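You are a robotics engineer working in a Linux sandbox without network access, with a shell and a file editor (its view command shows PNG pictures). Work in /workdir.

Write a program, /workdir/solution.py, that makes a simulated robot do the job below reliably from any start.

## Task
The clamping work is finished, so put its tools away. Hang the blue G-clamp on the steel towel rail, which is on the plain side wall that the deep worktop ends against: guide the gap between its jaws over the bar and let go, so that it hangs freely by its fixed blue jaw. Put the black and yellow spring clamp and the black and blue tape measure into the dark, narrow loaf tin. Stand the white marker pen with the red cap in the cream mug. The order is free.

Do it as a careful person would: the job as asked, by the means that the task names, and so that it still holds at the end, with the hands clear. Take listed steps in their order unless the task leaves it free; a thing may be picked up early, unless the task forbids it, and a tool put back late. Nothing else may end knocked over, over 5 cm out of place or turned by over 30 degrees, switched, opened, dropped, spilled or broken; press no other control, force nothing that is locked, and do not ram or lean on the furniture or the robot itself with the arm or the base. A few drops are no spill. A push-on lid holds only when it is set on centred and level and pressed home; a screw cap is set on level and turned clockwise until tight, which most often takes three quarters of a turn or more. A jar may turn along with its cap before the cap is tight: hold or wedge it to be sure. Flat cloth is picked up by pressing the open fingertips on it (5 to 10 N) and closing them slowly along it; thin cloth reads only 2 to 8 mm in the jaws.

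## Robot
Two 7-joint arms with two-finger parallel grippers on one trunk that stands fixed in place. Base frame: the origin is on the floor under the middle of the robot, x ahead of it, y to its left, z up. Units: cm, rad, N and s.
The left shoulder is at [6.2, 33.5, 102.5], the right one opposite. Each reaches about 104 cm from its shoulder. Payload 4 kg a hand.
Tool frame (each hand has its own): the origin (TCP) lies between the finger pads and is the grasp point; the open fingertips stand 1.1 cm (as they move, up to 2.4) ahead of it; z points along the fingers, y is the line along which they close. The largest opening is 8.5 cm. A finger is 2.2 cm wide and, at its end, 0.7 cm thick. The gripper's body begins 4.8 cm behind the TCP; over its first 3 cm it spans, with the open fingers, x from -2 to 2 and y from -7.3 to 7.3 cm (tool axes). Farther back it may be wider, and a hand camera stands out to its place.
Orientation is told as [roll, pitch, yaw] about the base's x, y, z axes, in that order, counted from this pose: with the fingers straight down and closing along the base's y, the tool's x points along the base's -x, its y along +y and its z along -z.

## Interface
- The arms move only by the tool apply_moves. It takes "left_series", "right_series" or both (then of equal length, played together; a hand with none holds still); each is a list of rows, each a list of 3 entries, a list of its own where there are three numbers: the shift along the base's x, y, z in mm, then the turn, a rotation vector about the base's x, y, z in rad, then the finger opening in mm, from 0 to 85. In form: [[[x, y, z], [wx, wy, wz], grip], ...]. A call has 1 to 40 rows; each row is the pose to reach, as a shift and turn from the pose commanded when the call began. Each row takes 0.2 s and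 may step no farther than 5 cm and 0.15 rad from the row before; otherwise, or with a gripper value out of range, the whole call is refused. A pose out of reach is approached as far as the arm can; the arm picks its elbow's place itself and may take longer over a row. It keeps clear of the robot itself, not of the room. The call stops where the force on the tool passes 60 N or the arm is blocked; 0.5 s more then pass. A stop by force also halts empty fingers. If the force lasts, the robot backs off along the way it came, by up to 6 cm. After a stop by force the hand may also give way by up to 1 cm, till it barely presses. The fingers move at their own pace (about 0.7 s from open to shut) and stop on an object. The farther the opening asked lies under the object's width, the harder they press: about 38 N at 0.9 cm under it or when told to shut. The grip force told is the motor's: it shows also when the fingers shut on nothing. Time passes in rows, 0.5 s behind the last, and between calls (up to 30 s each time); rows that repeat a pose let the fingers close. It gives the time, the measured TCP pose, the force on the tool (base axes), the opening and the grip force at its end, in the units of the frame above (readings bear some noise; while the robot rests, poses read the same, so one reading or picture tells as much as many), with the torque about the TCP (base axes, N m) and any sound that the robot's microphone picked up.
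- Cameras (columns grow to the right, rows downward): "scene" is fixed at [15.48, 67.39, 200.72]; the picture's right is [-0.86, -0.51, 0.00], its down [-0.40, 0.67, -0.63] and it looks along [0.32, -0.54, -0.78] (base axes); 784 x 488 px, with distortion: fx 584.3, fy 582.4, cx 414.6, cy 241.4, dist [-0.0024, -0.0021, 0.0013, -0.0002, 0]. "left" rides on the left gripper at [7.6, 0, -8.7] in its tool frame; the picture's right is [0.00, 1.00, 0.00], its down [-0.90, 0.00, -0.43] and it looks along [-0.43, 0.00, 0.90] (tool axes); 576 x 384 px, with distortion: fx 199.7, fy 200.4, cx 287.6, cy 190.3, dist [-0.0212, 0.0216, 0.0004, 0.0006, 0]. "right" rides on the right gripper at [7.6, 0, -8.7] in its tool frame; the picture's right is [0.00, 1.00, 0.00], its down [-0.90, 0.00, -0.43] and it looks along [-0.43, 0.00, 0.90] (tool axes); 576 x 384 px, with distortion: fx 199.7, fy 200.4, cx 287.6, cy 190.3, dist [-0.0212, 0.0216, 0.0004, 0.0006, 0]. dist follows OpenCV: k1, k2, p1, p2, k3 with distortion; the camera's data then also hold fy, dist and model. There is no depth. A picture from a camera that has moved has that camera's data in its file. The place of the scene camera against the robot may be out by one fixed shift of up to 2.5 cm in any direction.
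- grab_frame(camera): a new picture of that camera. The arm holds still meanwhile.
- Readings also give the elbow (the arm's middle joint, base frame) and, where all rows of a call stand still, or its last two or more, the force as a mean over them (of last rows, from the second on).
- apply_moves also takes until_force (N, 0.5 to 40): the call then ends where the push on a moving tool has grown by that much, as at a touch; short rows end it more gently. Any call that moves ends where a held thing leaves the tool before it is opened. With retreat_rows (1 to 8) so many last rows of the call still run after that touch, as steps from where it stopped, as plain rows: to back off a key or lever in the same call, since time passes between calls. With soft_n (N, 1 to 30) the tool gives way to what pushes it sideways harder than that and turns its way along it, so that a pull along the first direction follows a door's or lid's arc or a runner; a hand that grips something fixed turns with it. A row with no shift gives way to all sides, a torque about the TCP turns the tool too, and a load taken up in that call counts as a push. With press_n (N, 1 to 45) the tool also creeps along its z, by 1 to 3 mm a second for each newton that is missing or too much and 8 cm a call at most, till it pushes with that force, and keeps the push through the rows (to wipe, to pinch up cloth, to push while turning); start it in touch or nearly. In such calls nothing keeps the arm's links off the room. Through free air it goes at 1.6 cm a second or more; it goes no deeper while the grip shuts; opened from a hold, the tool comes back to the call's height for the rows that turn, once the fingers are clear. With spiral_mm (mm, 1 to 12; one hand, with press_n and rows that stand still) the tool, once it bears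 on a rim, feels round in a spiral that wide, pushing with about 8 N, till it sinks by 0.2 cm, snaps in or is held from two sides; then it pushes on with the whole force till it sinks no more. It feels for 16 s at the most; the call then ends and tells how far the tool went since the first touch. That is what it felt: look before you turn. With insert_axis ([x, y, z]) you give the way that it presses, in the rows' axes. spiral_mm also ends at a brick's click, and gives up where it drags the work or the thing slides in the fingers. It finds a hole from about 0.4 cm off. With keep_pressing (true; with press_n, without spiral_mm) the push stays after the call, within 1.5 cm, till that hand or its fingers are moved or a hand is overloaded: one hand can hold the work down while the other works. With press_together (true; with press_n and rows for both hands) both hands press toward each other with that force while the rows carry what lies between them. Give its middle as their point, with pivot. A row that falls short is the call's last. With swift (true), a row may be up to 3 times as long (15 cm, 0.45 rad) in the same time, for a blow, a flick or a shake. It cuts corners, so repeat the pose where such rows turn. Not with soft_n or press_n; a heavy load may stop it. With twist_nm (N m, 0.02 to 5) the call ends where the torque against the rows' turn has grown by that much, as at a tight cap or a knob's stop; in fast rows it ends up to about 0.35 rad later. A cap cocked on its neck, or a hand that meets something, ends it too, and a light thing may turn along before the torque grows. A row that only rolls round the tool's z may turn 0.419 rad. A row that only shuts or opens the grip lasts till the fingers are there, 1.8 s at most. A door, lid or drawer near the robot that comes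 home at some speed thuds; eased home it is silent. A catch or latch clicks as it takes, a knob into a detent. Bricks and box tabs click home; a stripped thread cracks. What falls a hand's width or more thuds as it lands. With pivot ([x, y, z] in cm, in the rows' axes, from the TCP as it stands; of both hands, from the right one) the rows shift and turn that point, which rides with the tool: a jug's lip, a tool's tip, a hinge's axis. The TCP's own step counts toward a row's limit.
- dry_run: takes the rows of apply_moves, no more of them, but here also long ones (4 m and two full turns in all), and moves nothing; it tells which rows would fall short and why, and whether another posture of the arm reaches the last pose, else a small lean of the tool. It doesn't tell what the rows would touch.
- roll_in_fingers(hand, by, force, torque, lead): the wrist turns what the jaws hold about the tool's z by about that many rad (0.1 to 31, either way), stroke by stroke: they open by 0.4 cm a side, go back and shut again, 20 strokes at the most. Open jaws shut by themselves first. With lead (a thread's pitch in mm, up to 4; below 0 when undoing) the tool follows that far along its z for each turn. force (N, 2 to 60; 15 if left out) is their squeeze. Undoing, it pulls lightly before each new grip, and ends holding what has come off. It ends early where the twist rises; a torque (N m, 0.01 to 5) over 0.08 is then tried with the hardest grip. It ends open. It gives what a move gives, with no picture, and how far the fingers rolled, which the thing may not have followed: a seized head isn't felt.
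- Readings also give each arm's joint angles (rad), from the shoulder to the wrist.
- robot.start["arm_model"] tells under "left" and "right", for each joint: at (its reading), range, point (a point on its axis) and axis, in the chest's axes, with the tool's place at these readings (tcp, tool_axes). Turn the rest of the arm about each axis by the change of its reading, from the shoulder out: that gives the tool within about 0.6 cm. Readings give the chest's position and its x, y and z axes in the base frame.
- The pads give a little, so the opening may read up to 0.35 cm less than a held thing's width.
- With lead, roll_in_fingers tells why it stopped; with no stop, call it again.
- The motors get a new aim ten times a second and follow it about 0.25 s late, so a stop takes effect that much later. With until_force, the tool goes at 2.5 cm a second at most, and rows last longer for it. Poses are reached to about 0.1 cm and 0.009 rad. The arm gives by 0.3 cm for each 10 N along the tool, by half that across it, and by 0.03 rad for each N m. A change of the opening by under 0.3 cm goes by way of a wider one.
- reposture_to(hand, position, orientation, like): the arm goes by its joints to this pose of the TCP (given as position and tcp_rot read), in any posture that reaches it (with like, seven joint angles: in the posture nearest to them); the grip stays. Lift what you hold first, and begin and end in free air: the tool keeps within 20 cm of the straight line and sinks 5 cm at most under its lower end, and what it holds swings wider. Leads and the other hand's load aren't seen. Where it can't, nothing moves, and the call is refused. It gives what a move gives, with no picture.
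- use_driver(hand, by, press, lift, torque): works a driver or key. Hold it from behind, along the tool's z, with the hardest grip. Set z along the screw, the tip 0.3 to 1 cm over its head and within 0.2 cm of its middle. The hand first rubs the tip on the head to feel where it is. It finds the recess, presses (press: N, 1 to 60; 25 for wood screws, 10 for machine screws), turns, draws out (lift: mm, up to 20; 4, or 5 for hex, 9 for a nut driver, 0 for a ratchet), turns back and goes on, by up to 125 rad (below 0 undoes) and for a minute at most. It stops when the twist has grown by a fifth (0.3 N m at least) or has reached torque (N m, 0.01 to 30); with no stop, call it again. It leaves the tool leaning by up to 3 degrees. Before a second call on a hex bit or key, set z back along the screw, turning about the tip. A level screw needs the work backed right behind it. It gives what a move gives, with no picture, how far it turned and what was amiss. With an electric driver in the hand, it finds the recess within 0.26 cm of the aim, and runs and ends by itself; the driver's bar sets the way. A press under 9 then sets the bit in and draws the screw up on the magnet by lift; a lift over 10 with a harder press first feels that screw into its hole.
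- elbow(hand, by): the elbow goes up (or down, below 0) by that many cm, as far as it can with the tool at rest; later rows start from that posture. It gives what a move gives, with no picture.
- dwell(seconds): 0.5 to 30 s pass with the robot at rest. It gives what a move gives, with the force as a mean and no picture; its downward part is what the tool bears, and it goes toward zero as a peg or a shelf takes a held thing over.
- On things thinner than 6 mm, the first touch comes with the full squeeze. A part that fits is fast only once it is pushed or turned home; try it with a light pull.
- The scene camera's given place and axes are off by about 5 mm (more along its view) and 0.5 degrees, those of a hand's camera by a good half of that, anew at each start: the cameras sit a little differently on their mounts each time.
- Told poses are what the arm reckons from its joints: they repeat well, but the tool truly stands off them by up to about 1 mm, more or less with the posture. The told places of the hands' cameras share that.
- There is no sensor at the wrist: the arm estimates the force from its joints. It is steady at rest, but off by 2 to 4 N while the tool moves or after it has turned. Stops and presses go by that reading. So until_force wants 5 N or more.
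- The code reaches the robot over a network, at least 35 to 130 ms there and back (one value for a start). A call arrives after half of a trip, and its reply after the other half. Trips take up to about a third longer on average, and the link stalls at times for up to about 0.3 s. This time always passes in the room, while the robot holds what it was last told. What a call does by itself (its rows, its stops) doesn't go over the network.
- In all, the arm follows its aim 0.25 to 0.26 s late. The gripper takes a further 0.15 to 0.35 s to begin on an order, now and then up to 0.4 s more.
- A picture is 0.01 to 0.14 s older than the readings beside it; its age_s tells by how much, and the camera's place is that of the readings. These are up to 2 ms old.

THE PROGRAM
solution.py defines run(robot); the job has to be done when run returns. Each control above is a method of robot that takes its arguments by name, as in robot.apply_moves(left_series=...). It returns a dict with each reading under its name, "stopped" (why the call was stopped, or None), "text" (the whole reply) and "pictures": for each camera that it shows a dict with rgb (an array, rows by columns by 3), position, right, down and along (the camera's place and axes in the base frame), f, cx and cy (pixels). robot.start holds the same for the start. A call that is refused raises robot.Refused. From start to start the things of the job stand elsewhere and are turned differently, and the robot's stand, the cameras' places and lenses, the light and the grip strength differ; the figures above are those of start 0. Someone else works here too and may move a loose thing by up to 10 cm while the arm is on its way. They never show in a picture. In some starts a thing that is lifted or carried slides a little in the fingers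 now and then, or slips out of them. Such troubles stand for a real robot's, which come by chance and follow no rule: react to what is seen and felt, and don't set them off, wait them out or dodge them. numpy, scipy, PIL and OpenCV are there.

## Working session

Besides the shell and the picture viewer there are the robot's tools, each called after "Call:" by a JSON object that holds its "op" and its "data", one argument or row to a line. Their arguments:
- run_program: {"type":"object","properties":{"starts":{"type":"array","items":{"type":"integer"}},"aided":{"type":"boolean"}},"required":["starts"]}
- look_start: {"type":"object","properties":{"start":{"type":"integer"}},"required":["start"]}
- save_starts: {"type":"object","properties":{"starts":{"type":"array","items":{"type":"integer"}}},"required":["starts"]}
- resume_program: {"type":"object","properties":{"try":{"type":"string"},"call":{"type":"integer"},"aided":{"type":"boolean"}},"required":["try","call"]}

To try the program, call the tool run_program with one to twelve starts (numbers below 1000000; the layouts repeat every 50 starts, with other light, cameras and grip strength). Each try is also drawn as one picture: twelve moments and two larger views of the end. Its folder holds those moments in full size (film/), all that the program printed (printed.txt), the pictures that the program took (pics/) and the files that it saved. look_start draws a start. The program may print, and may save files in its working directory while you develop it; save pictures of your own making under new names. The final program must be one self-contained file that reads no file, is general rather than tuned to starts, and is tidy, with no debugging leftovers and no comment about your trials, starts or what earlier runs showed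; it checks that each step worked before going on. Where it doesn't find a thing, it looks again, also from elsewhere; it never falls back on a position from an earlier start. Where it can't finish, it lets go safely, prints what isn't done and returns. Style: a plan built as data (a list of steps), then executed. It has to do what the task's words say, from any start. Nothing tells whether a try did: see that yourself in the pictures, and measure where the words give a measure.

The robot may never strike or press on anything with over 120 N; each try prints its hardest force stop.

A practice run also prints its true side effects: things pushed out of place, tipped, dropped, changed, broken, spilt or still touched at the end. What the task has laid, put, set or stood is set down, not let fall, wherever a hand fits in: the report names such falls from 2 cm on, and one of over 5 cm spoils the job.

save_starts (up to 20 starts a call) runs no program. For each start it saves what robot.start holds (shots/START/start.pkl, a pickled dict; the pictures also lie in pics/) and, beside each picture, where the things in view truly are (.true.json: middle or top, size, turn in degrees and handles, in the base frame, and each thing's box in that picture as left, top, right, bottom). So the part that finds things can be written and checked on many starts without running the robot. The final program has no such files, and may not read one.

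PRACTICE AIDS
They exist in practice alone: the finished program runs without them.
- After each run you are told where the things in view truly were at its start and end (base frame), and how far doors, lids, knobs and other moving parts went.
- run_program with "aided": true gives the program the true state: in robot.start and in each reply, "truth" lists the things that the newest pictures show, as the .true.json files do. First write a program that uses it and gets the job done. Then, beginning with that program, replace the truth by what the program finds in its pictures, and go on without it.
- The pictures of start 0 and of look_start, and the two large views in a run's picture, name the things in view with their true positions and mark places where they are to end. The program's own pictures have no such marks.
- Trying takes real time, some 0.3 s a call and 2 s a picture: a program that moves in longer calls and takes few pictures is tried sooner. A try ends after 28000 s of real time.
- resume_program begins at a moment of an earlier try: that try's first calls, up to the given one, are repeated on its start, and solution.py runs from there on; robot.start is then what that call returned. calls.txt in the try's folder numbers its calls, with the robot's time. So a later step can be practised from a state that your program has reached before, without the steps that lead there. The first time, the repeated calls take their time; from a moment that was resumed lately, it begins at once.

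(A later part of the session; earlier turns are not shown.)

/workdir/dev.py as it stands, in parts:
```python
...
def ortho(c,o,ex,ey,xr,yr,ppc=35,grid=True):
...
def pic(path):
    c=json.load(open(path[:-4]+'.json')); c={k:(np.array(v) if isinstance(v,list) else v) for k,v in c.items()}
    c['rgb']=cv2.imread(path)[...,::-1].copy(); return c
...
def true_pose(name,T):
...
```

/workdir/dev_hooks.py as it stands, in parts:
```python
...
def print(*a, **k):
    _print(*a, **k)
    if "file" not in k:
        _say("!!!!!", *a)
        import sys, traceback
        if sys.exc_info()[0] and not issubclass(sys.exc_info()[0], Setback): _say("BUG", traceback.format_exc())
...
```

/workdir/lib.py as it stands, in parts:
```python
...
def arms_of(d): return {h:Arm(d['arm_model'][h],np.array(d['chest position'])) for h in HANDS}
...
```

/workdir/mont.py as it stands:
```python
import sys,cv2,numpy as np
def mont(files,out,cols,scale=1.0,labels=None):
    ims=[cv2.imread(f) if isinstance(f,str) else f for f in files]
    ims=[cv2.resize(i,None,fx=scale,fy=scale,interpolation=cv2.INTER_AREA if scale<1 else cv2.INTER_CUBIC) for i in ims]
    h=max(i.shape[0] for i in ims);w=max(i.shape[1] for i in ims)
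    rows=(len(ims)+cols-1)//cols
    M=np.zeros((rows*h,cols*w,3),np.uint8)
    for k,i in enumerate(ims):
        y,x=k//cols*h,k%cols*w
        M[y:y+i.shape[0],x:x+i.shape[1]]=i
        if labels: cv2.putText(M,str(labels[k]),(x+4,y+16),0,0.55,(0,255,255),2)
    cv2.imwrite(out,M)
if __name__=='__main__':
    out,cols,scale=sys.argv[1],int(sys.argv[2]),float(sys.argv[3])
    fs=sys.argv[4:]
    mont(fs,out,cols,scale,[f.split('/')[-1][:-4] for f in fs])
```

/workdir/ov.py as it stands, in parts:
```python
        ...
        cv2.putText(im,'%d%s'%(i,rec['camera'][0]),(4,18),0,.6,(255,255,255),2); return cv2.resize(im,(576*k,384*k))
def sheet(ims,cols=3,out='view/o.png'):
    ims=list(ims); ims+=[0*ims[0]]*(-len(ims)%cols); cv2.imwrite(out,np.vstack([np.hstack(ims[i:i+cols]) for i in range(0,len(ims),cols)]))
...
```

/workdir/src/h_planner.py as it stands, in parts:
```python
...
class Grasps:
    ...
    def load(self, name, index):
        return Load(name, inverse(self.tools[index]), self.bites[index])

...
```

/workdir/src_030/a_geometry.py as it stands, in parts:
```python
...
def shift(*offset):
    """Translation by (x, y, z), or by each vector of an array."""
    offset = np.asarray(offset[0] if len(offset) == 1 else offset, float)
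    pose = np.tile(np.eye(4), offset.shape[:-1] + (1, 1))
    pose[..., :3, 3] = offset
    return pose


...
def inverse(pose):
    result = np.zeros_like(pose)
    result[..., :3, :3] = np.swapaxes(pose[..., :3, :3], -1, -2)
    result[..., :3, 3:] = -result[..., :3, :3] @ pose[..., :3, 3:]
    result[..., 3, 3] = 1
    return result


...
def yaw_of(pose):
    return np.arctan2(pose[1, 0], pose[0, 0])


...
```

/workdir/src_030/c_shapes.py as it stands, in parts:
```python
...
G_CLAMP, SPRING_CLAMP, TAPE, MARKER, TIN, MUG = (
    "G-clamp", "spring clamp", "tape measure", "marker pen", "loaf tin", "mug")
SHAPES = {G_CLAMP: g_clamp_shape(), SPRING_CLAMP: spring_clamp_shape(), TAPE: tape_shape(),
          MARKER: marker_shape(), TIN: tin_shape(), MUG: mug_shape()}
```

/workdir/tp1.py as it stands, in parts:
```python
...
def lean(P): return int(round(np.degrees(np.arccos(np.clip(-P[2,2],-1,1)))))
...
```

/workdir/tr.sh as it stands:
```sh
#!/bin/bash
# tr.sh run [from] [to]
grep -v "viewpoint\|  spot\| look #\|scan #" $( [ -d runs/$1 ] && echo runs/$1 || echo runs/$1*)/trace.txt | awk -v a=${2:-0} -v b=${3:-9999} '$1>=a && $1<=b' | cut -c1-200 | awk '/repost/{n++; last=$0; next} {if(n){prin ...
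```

```bash
cd /workdir; grep -n "=====\|!!!!!" runs/032_start133/trace.txt | cut -c1-150 | tail -32 | head -22; t=$(grep "===== hang" runs/032_start133/trace.txt | head -1 | awk '{print $1}'); ./tr.sh 032_start133 $t $(python3 -c "print($t+130)") | cut -c1-170
```

```text
53:  66.6  41 ===== True
54:  66.6  41 ===== put the spring clamp into the loaf tin
75:  97.0  47 !!!!! put the spring clamp into the loaf tin: the spring clamp left the fingers
170: 190.9  71 ===== True
171: 190.9  71 ===== put the tape measure into the loaf tin
216: 253.6  89 !!!!! put the tape measure into the loaf tin: the left hand met something 1.6 cm before its aim
265: 299.9  98 ===== True
266: 299.9  98 ===== stand the marker pen in the mug
325: 379.0 108 ===== True
326: 379.0 108 ===== hang the G-clamp on the towel rail
353: 427.8 117 !!!!! hang the G-clamp on the towel rail: the G-clamp left the fingers
411: 484.6 150 !!!!! hang the G-clamp on the towel rail: the G-clamp was not found
412: 484.6 150 ===== False
413: 484.6 150 ===== set down what is held
414: 484.6 150 ===== True
415: 484.6 150 ===== take the hands clear
420: 499.1 150 ===== True
421: 499.1 150 ===== hang the G-clamp on the towel rail
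478: 553.2 178 !!!!! hang the G-clamp on the towel rail: the G-clamp was not found
479: 553.2 178 ===== False
480: 553.2 178 ===== set down what is held
481: 553.2 178 ===== True
 379.0 108 repost l (43.9 47.4 111.8 y127) w8.50/0 F [ 1. -1. -2.] x1
 379.0 108 at_home #43l marker pen True (46.2 58.1 97.2 y-114) (46.2 58.1 97.2 y-114) m0.47 v0.78 o0.61
 379.0 108 ===== True
 379.0 108 ===== hang the G-clamp on the towel rail
 379.0 113 best grasp G-clamp left c13.7 lean36 w7.7
 379.0 113 PICK G-clamp left c13.7 lean36 w7.7 at[-0.5 1. -0.4] z[-0.59 -0. -0.81] y[-0. 1. 0.] bite0.32
 403.0 113 repost l (89.0 16.0 103.7 y27) w8.50/0 F [-3. 1. -1.] x6
 408.0 114 mv l (86.0 15.4 95.8 y22) w8.50/0 F [1. 0. 2.] 
 408.0 114 confirm #45l G-clamp True
 411.7 114 mv l (88.8 16.3 91.8 y22) w8.50/0 F [-1. -1. 1.] 
 413.5 114 mv l (88.8 16.3 91.8 y22) w7.65/37 F [-1. -0. 0.] 
 415.6 114 mv l (88.7 16.4 95.2 y23) w7.65/36 F [-0. 0. -6.] 
 417.4 114 mv l (88.8 16.4 103.7 y27) w7.65/36 F [ 0. 0. -5.] 
 417.4 115 fit_load #46l d1.31 at[-0.4 1. -0.3] z[-0.5 0.05 -0.86] y[-0. 1. 0.07]
 417.4 115 PLACE towel rail None 
 417.4 117 HANDOVER at[-3.6 -0.2 0.5] z[ 0. -0.59 0.81] y[1. 0. 0.]
 422.4 117 repost l (79.2 11.9 120.7 y42) w7.65/37 F [ 0. -1. -8.] x1
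 425.1 117 dwell after: stopped (left hand): the held thing left the tool; the commanded pose is now the measured one
 427.8 117 mv l (71.7 19.7 113.5 y22) w2.01/0 F [-0. -4. -4.] 
 427.8 117 !!!!! hang the G-clamp on the towel rail: the G-clamp left the fingers
 431.6 119 mv l (71.7 19.7 113.5 y22) w8.49/0 F [ 1. -4. -3.] 
 484.6 145 repost l (65.0 66.9 123.5 y27) w8.49/0 F [ 0. 1. -1.] x14
 484.6 150 !!!!! hang the G-clamp on the towel rail: the G-clamp was not found
 484.6 150 ===== False
 484.6 150 ===== set down what is held
 484.6 150 ===== True
 484.6 150 ===== take the hands clear
 499.1 150 repost r (30.9 -32.9 130.6 y91) w8.50/0 F [ 3. -1. 0.] x4
 499.1 150 ===== True
 499.1 150 ===== hang the G-clamp on the towel rail
```

```bash
cd /workdir && python3 - <<'EOF'
from lib import *
for s in range(40):
    d,T=load(s); A=arms_of(d); P=true_pose(G_CLAMP,T); R=true_pose('towel rail',T); Ti=true_pose(TIN,T)
    loc=lambda Q:(inverse(R)@Q)[:2,3].round(0)
    dep=[abs(loc(true_pose(n,T))[0]) for n in SHAPES if true_pose(n,T) is not None]
    print(s,'rail',R[:2,3].round(0),round(np.degrees(yaw_of(R))),'G',P[:2,3].round(0),'L%d R%d'%tuple(np.linalg.norm((P[:3,3]-a.shoulder)[:2]) for a in A.values()),'railR %d'%np.linalg.norm((R[:3,3]-A['right'].shoulder)[:2]),'Gloc',loc(P),'tin',loc(Ti),'front',min(dep),'Rsh',loc(shift(A['right'].shoulder)))
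print(A['right'].low,A['right'].high)
EOF
```

```text
0 rail [ 35. -58.] 0 G [81. -7.] L84 R79 railR 37 Gloc [46. 51.] tin [54. 78.] front 39.0 Rsh [-29.  24.]
1 rail [ 80. -51.] 45 G [87. 11.] L83 R92 railR 75 Gloc [49. 39.] tin [54. 77.] front 38.0 Rsh [-39.  65.]
2 rail [ 35. -68.] 0 G [ 84. -27.] L98 R78 railR 45 Gloc [49. 40.] tin [54. 78.] front 41.0 Rsh [-29.  34.]
3 rail [ 20. -52.] 0 G [ 66. -16.] L77 R62 railR 23 Gloc [46. 37.] tin [54. 78.] front 39.0 Rsh [-14.  20.]
4 rail [ 15. -72.] 0 G [ 62. -31.] L85 R56 railR 40 Gloc [47. 41.] tin [54. 78.] front 40.0 Rsh [-9. 40.]
5 rail [ 72. -51.] 45 G [80.  8.] L77 R84 railR 68 Gloc [47. 37.] tin [54. 77.] front 38.0 Rsh [-34.  60.]
6 rail [ 62. -41.] 45 G [66. 22.] L61 R81 railR 56 Gloc [47. 41.] tin [54. 77.] front 39.0 Rsh [-34.  45.]
7 rail [ 58. -37.] 45 G [61. 27.] L55 R81 railR 52 Gloc [47. 44.] tin [54. 78.] front 41.0 Rsh [-34.  40.]
8 rail [ 62. -41.] 45 G [66. 24.] L60 R82 railR 56 Gloc [48. 43.] tin [54. 77.] front 39.0 Rsh [-34.  45.]
9 rail [ 65. -37.] 45 G [71. 21.] L66 R84 railR 59 Gloc [45. 37.] tin [54. 77.] front 39.0 Rsh [-39.  45.]
10 rail [ 72. -51.] 45 G [73. 15.] L69 R82 railR 68 Gloc [47. 46.] tin [54. 77.] front 39.0 Rsh [-34.  60.]
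11 rail [ 65. -51.] 45 G [71. 13.] L68 R79 railR 62 Gloc [50. 42.] tin [54. 77.] front 37.0 Rsh [-29.  55.]
12 rail [ 25. -78.] 0 G [ 72. -35.] L94 R65 railR 48 Gloc [47. 43.] tin [54. 78.] front 41.0 Rsh [-19.  44.]
13 rail [ 80. -58.] 45 G [86.  4.] L85 R88 railR 77 Gloc [49. 39.] tin [54. 77.] front 39.0 Rsh [-34.  70.]
14 rail [ 15. -58.] 0 G [ 63. -21.] L78 R58 railR 26 Gloc [48. 36.] tin [54. 78.] front 41.0 Rsh [-9. 24.]
15 rail [ 65. -30.] 45 G [66. 33.] L60 R89 railR 59 Gloc [45. 44.] tin [54. 77.] front 39.0 Rsh [-44.  40.]
16 rail [ 20. -52.] 0 G [65. -5.] L69 R65 railR 23 Gloc [45. 48.] tin [54. 78.] front 39.0 Rsh [-14.  20.]
17 rail [ 80. -58.] 45 G [87. -2.] L88 R86 railR 77 Gloc [45. 35.] tin [54. 77.] front 43.0 Rsh [-34.  70.]
18 rail [ 65. -37.] 45 G [67. 26.] L61 R84 railR 59 Gloc [46. 44.] tin [54. 77.] front 40.0 Rsh [-39.  45.]
19 rail [ 15. -58.] 0 G [ 63. -14.] L73 R60 railR 26 Gloc [48. 44.] tin [54. 78.] front 41.0 Rsh [-9. 24.]
20 rail [ 87. -51.] 45 G [91. 11.] L87 R95 railR 82 Gloc [47. 41.] tin [54. 77.] front 39.0 Rsh [-44.  70.]
21 rail [ 20. -78.] 0 G [ 68. -36.] L92 R62 railR 46 Gloc [48. 42.] tin [54. 78.] front 41.0 Rsh [-14.  45.]
22 rail [ 20. -72.] 0 G [ 67. -33.] L89 R60 railR 41 Gloc [47. 39.] tin [54. 78.] front 39.0 Rsh [-14.  39.]
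23 rail [ 15. -68.] 0 G [ 63. -30.] L85 R56 railR 35 Gloc [48. 37.] tin [54. 78.] front 40.0 Rsh [-9. 34.]
24 rail [ 69. -34.] 45 G [73. 31.] L66 R92 railR 62 Gloc [48. 43.] tin [54. 78.] front 40.0 Rsh [-44.  45.]
25 rail [ 62. -41.] 45 G [66. 21.] L60 R80 railR 56 Gloc [46. 41.] tin [54. 77.] front 42.0 Rsh [-34.  45.]
26 rail [ 72. -44.] 45 G [66. 24.] L61 R82 railR 67 Gloc [44. 52.] tin [54. 78.] front 40.0 Rsh [-39.  55.]
27 rail [ 65. -37.] 45 G [68. 25.] L62 R84 railR 59 Gloc [46. 42.] tin [54. 77.] front 37.0 Rsh [-39.  45.]
28 rail [ 62. -34.] 45 G [65. 32.] L59 R87 railR 55 Gloc [49. 44.] tin [54. 77.] front 37.0 Rsh [-39.  40.]
29 rail [ 10. -62.] 0 G [ 55. -17.] L70 R51 railR 29 Gloc [45. 45.] tin [54. 78.] front 39.0 Rsh [-4. 30.]
30 rail [ 20. -78.] 0 G [ 65. -33.] L88 R59 railR 46 Gloc [45. 44.] tin [54. 78.] front 38.0 Rsh [-14.  44.]
31 rail [ 80. -58.] 45 G [84.  2.] L84 R85 railR 77 Gloc [46. 40.] tin [54. 77.] front 37.0 Rsh [-34.  70.]
32 rail [ 20. -72.] 0 G [ 65. -24.] L81 R60 railR 41 Gloc [45. 49.] tin [54. 78.] front 38.0 Rsh [-14.  40.]
33 rail [ 87. -51.] 45 G [89. 17.] L84 R96 railR 82 Gloc [50. 47.] tin [54. 77.] front 36.0 Rsh [-44.  70.]
34 rail [ 72. -37.] 45 G [81. 20.] L75 R92 railR 66 Gloc [47. 35.] tin [54. 78.] front 40.0 Rsh [-44.  50.]
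35 rail [ 69. -34.] 45 G [72. 28.] L66 R90 railR 62 Gloc [46. 41.] tin [54. 77.] front 41.0 Rsh [-44.  45.]
36 rail [ 72. -51.] 45 G [76.  8.] L73 R81 railR 68 Gloc [44. 40.] tin [54. 77.] front 40.0 Rsh [-34.  60.]
37 rail [ 80. -58.] 45 G [82.  6.] L81 R85 railR 77 Gloc [47. 43.] tin [54. 77.] front 40.0 Rsh [-34.  70.]
38 rail [ 62. -34.] 45 G [66. 25.] L60 R83 railR 55 Gloc [45. 39.] tin [54. 77.] front 38.0 Rsh [-39.  40.]
39 rail [ 69. -34.] 45 G [75. 24.] L69 R89 railR 63 Gloc [45. 37.] tin [54. 78.] front 40.0 Rsh [-44.  45.]
[-3.05 -2.2  -3.05  0.03 -3.05 -2.04 -3.05] [3.05 2.2  3.05 2.53 3.05 2.04 3.05]
```

```bash
cd /workdir && cat > gseq.py <<'EOF'
import glob,re,sys
for f in sorted(glob.glob('runs/0[2-9]*/trace.txt')):
    if int(f[5:8])<int(sys.argv[1]) or f[5:8]=='031': continue
    out=[]; ing=False; other=0; F=0
    for l in open(f):
        if '===== ' in l and 'True' not in l and 'False' not in l: ing='hang' in l
        if 'left the fingers' in l and '!!!!!' in l:
            if ing: out.append('DROP')
            else: other+=1
        m=re.search(r'w[\d.]+/(\d+)',l)
        if m: F=max(F,int(m[1]))
        if not ing: continue
        m=re.search(r'PICK G-clamp (\w)\w+ c([\d.]+) lean(\d+) w([\d.]+)',l)
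        if m: out.append('%s%s/%s(l%s)'%(m[1],m[4],m[2],m[3]))
        m=re.search(r'(DRAG|TURN) G-clamp (\w)',l)
        if m: out.append(m[1]+m[2])
        m=re.search(r'HANDOVER at\[\s*([-\d.]+)\s+([-\d.]+)',l)
        if m: out.append('>'+('arm' if float(m[1])<-2 else 'spine' if float(m[2])>2.5 else 'all'))
        if 'at_home' in l and 'True' in l: out.append('OK')
        if '!!!!!' in l and 'left the' not in l and 'All the' not in l: out.append('!'+l.split(': ')[-1].strip()[4:34])
    print(f[5:-10],'F%d'%F,'od%d'%other,*out)
EOF
python3 gseq.py 28
```

```text
028_start10 F25 od1 l7.7/10.3(l12) !G-clamp is no longer where it  l2.3/11.5(l45) >all OK
028_start17 F29 od0 r2.3/8.0(l45) OK
028_start2 F22 od1 r2.3/15.4(l33) >spine >all OK
028_start21 F29 od0 r2.3/7.9(l21) OK
028_start24 F21 od0 l7.7/9.7(l12) !G-clamp is no longer where it  l7.7/9.8(l0) >arm OK
028_start3 F25 od0 r7.7/9.8(l0) DROP l2.3/10.1(l45) OK
028_start30 F44 od0 r2.3/8.0(l28) !G-clamp is no longer where it  r2.3/10.4(l27) OK
028_start35 F33 od0 l2.3/8.1(l36) OK
028_start36 F22 od0 r7.7/11.0(l24) OK
028_start37 F40 od0 r2.3/7.9(l45) !right hand ended 3.1 cm and 0. !right arm was stopped on its w !right arm was stopped on its w !right arm was stopped on its w !right arm was stopped on its w
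028_start52 F29 od0 r2.3/15.2(l33) >spine >all OK
028_start7 F25 od0 l7.7/7.2(l0) !G-clamp is no longer where it  l7.7/7.2(l0) >arm OK
029_start37 F40 od0
030_start102 F23 od0 r2.3/15.4(l33) !right hand met something 2.0 c r2.3/16.0(l33) !right hand met something 1.9 c r7.7/16.6(l36) >spine >all OK
030_start107 F26 od0 l7.7/9.8(l0) !G-clamp is no longer where it  l7.7/9.7(l0) >arm OK
030_start131 F41 od0 l7.7/13.1(l36) >arm OK
030_start37 F40 od0 r2.3/7.9(l45) OK
030_start50 F36 od0 r7.7/13.8(l24) >arm OK
030_start51 F22 od0 l2.3/19.3(l30) !G-clamp is no longer where it  !rasp of the G-clamp leads to t !rasp of the G-clamp leads to t !rasp of the G-clamp leads to t !rasp of the G-clamp leads to t !rasp of the G-clamp leads to t !rasp of the G-clamp leads to t !rasp of the G-clamp leads to t !rasp of the G-clamp leads to t !rasp of the G-clamp leads to t !rasp of the G-clamp leads to t !rasp of the G-clamp leads to t !rasp of the G-clamp leads to t !rasp of the G-clamp leads to t !rasp of the G-clamp leads to t
030_start55 F43 od0 l7.7/11.5(l24) DROP l7.7/12.6(l24) >arm DROP !rasp of the G-clamp leads to t !rasp of the G-clamp leads to t !rasp of the G-clamp leads to t !rasp of the G-clamp leads to t !rasp of the G-clamp leads to t !rasp of the G-clamp leads to t !rasp of the G-clamp leads to t !rasp of the G-clamp leads to t !rasp of the G-clamp leads to t !rasp of the G-clamp leads to t !rasp of the G-clamp leads to t !rasp of the G-clamp leads to t !rasp of the G-clamp leads to t
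030_start63 F20 od1 r2.2/21.4(l36) >arm DROP l7.7/10.2(l12) DROP l7.7/10.2(l0) DROP l2.3/10.0(l21) >spine !right hand has no way to the t l7.7/11.7(l12) DROP l7.7/12.0(l12) >arm OK
030_start67 F43 od0 r2.3/7.9(l45) OK
030_start70 F40 od0 l7.7/13.4(l36) >arm OK
030_start83 F44 od0 l2.2/16.4(l37) >arm OK
030_start86 F24 od0 r7.7/11.1(l24) OK
032_start101 F26 od1 DRAGl r2.3/9.8(l33) OK
032_start105 F29 od0 l7.7/11.7(l24) >arm OK
032_start113 F33 od1 DRAGr l7.7/12.9(l36) !left hand met something 2.0 cm l7.7/13.5(l36) >arm OK
032_start117 F28 od0 r2.3/7.8(l45) OK
032_start120 F41 od0 l7.7/13.8(l36) >arm OK
032_start133 F38 od1 l7.7/13.7(l36) >arm DROP !G-clamp was not found !G-clamp was not found !G-clamp was not found
032_start137 F33 od0 r2.3/8.1(l45) OK
032_start152 F42 od0 r2.3/15.3(l33) >spine >all !right hand has no way to the t >spine >all OK
032_start51 F22 od0 DRAGl r2.3/9.5(l33) >spine >all OK
032_start55 F43 od1 l7.7/11.9(l24) DROP l7.7/12.5(l24) >arm DROP r2.3/10.2(l42) OK
032_start63 F20 od0 DRAGl l7.7/10.3(l12) >arm DROP l7.7/11.4(l12) DROP l7.7/12.3(l12) >arm OK
032_start83 F44 od0 DRAGl l7.7/10.0(l12) >arm OK
```

```bash
cd /workdir && python3 - <<'EOF'
from lib import *
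ims=[]
for s in (1,20,2,33):
    d,T=load(s); R=true_pose('towel rail',T); c=pic(f'shots/{s}/pics/000_scene.png')
    o=R[:3,3].copy(); o[2]=90
    im=ortho(c,o,R[:3,1],-R[:3,0],(-12,118),(-80,-25),ppc=6,grid=False)
    for x in range(30,80,5): 
        cv2.line(im,(0,int((x-25)*6)),(14,int((x-25)*6)),(0,0,255),1); cv2.putText(im,str(x),(16,int((x-25)*6)+4),0,.4,(0,0,255),1)
    for y in range(0,118,10): cv2.putText(im,str(y),(int((y+12)*6),10),0,.4,(0,0,255),1); cv2.line(im,(int((y+12)*6),12),(int((y+12)*6),20),(0,0,255),1)
    ims.append(im)
    deps=[(inverse(R)@true_pose(n,T))[0,3] for n in SHAPES if true_pose(n,T) is not None]
cv2.imwrite('view/o.png',np.vstack([np.hstack(ims[:2]),np.hstack(ims[2:])]))
M=[]
for s in range(40):
    d,T=load(s); R=true_pose('towel rail',T); M.append(np.median([(inverse(R)@true_pose(n,T))[0,3] for n in SHAPES if true_pose(n,T) is not None]))
print(np.sort(M).round(1))
EOF
```

```text
[41.3 41.4 41.7 42.6 42.7 43.1 43.2 43.3 43.6 44.1 44.3 44.3 44.4 44.5 44.5 44.6 44.9 45.1 45.2 45.4 45.5 45.5 45.5 45.6 45.6 45.7 45.8 45.8 46.2 46.7 47.  47.2 47.2 47.3 47.3 47.5 47.8 48.5 48.9
 49. ]
```

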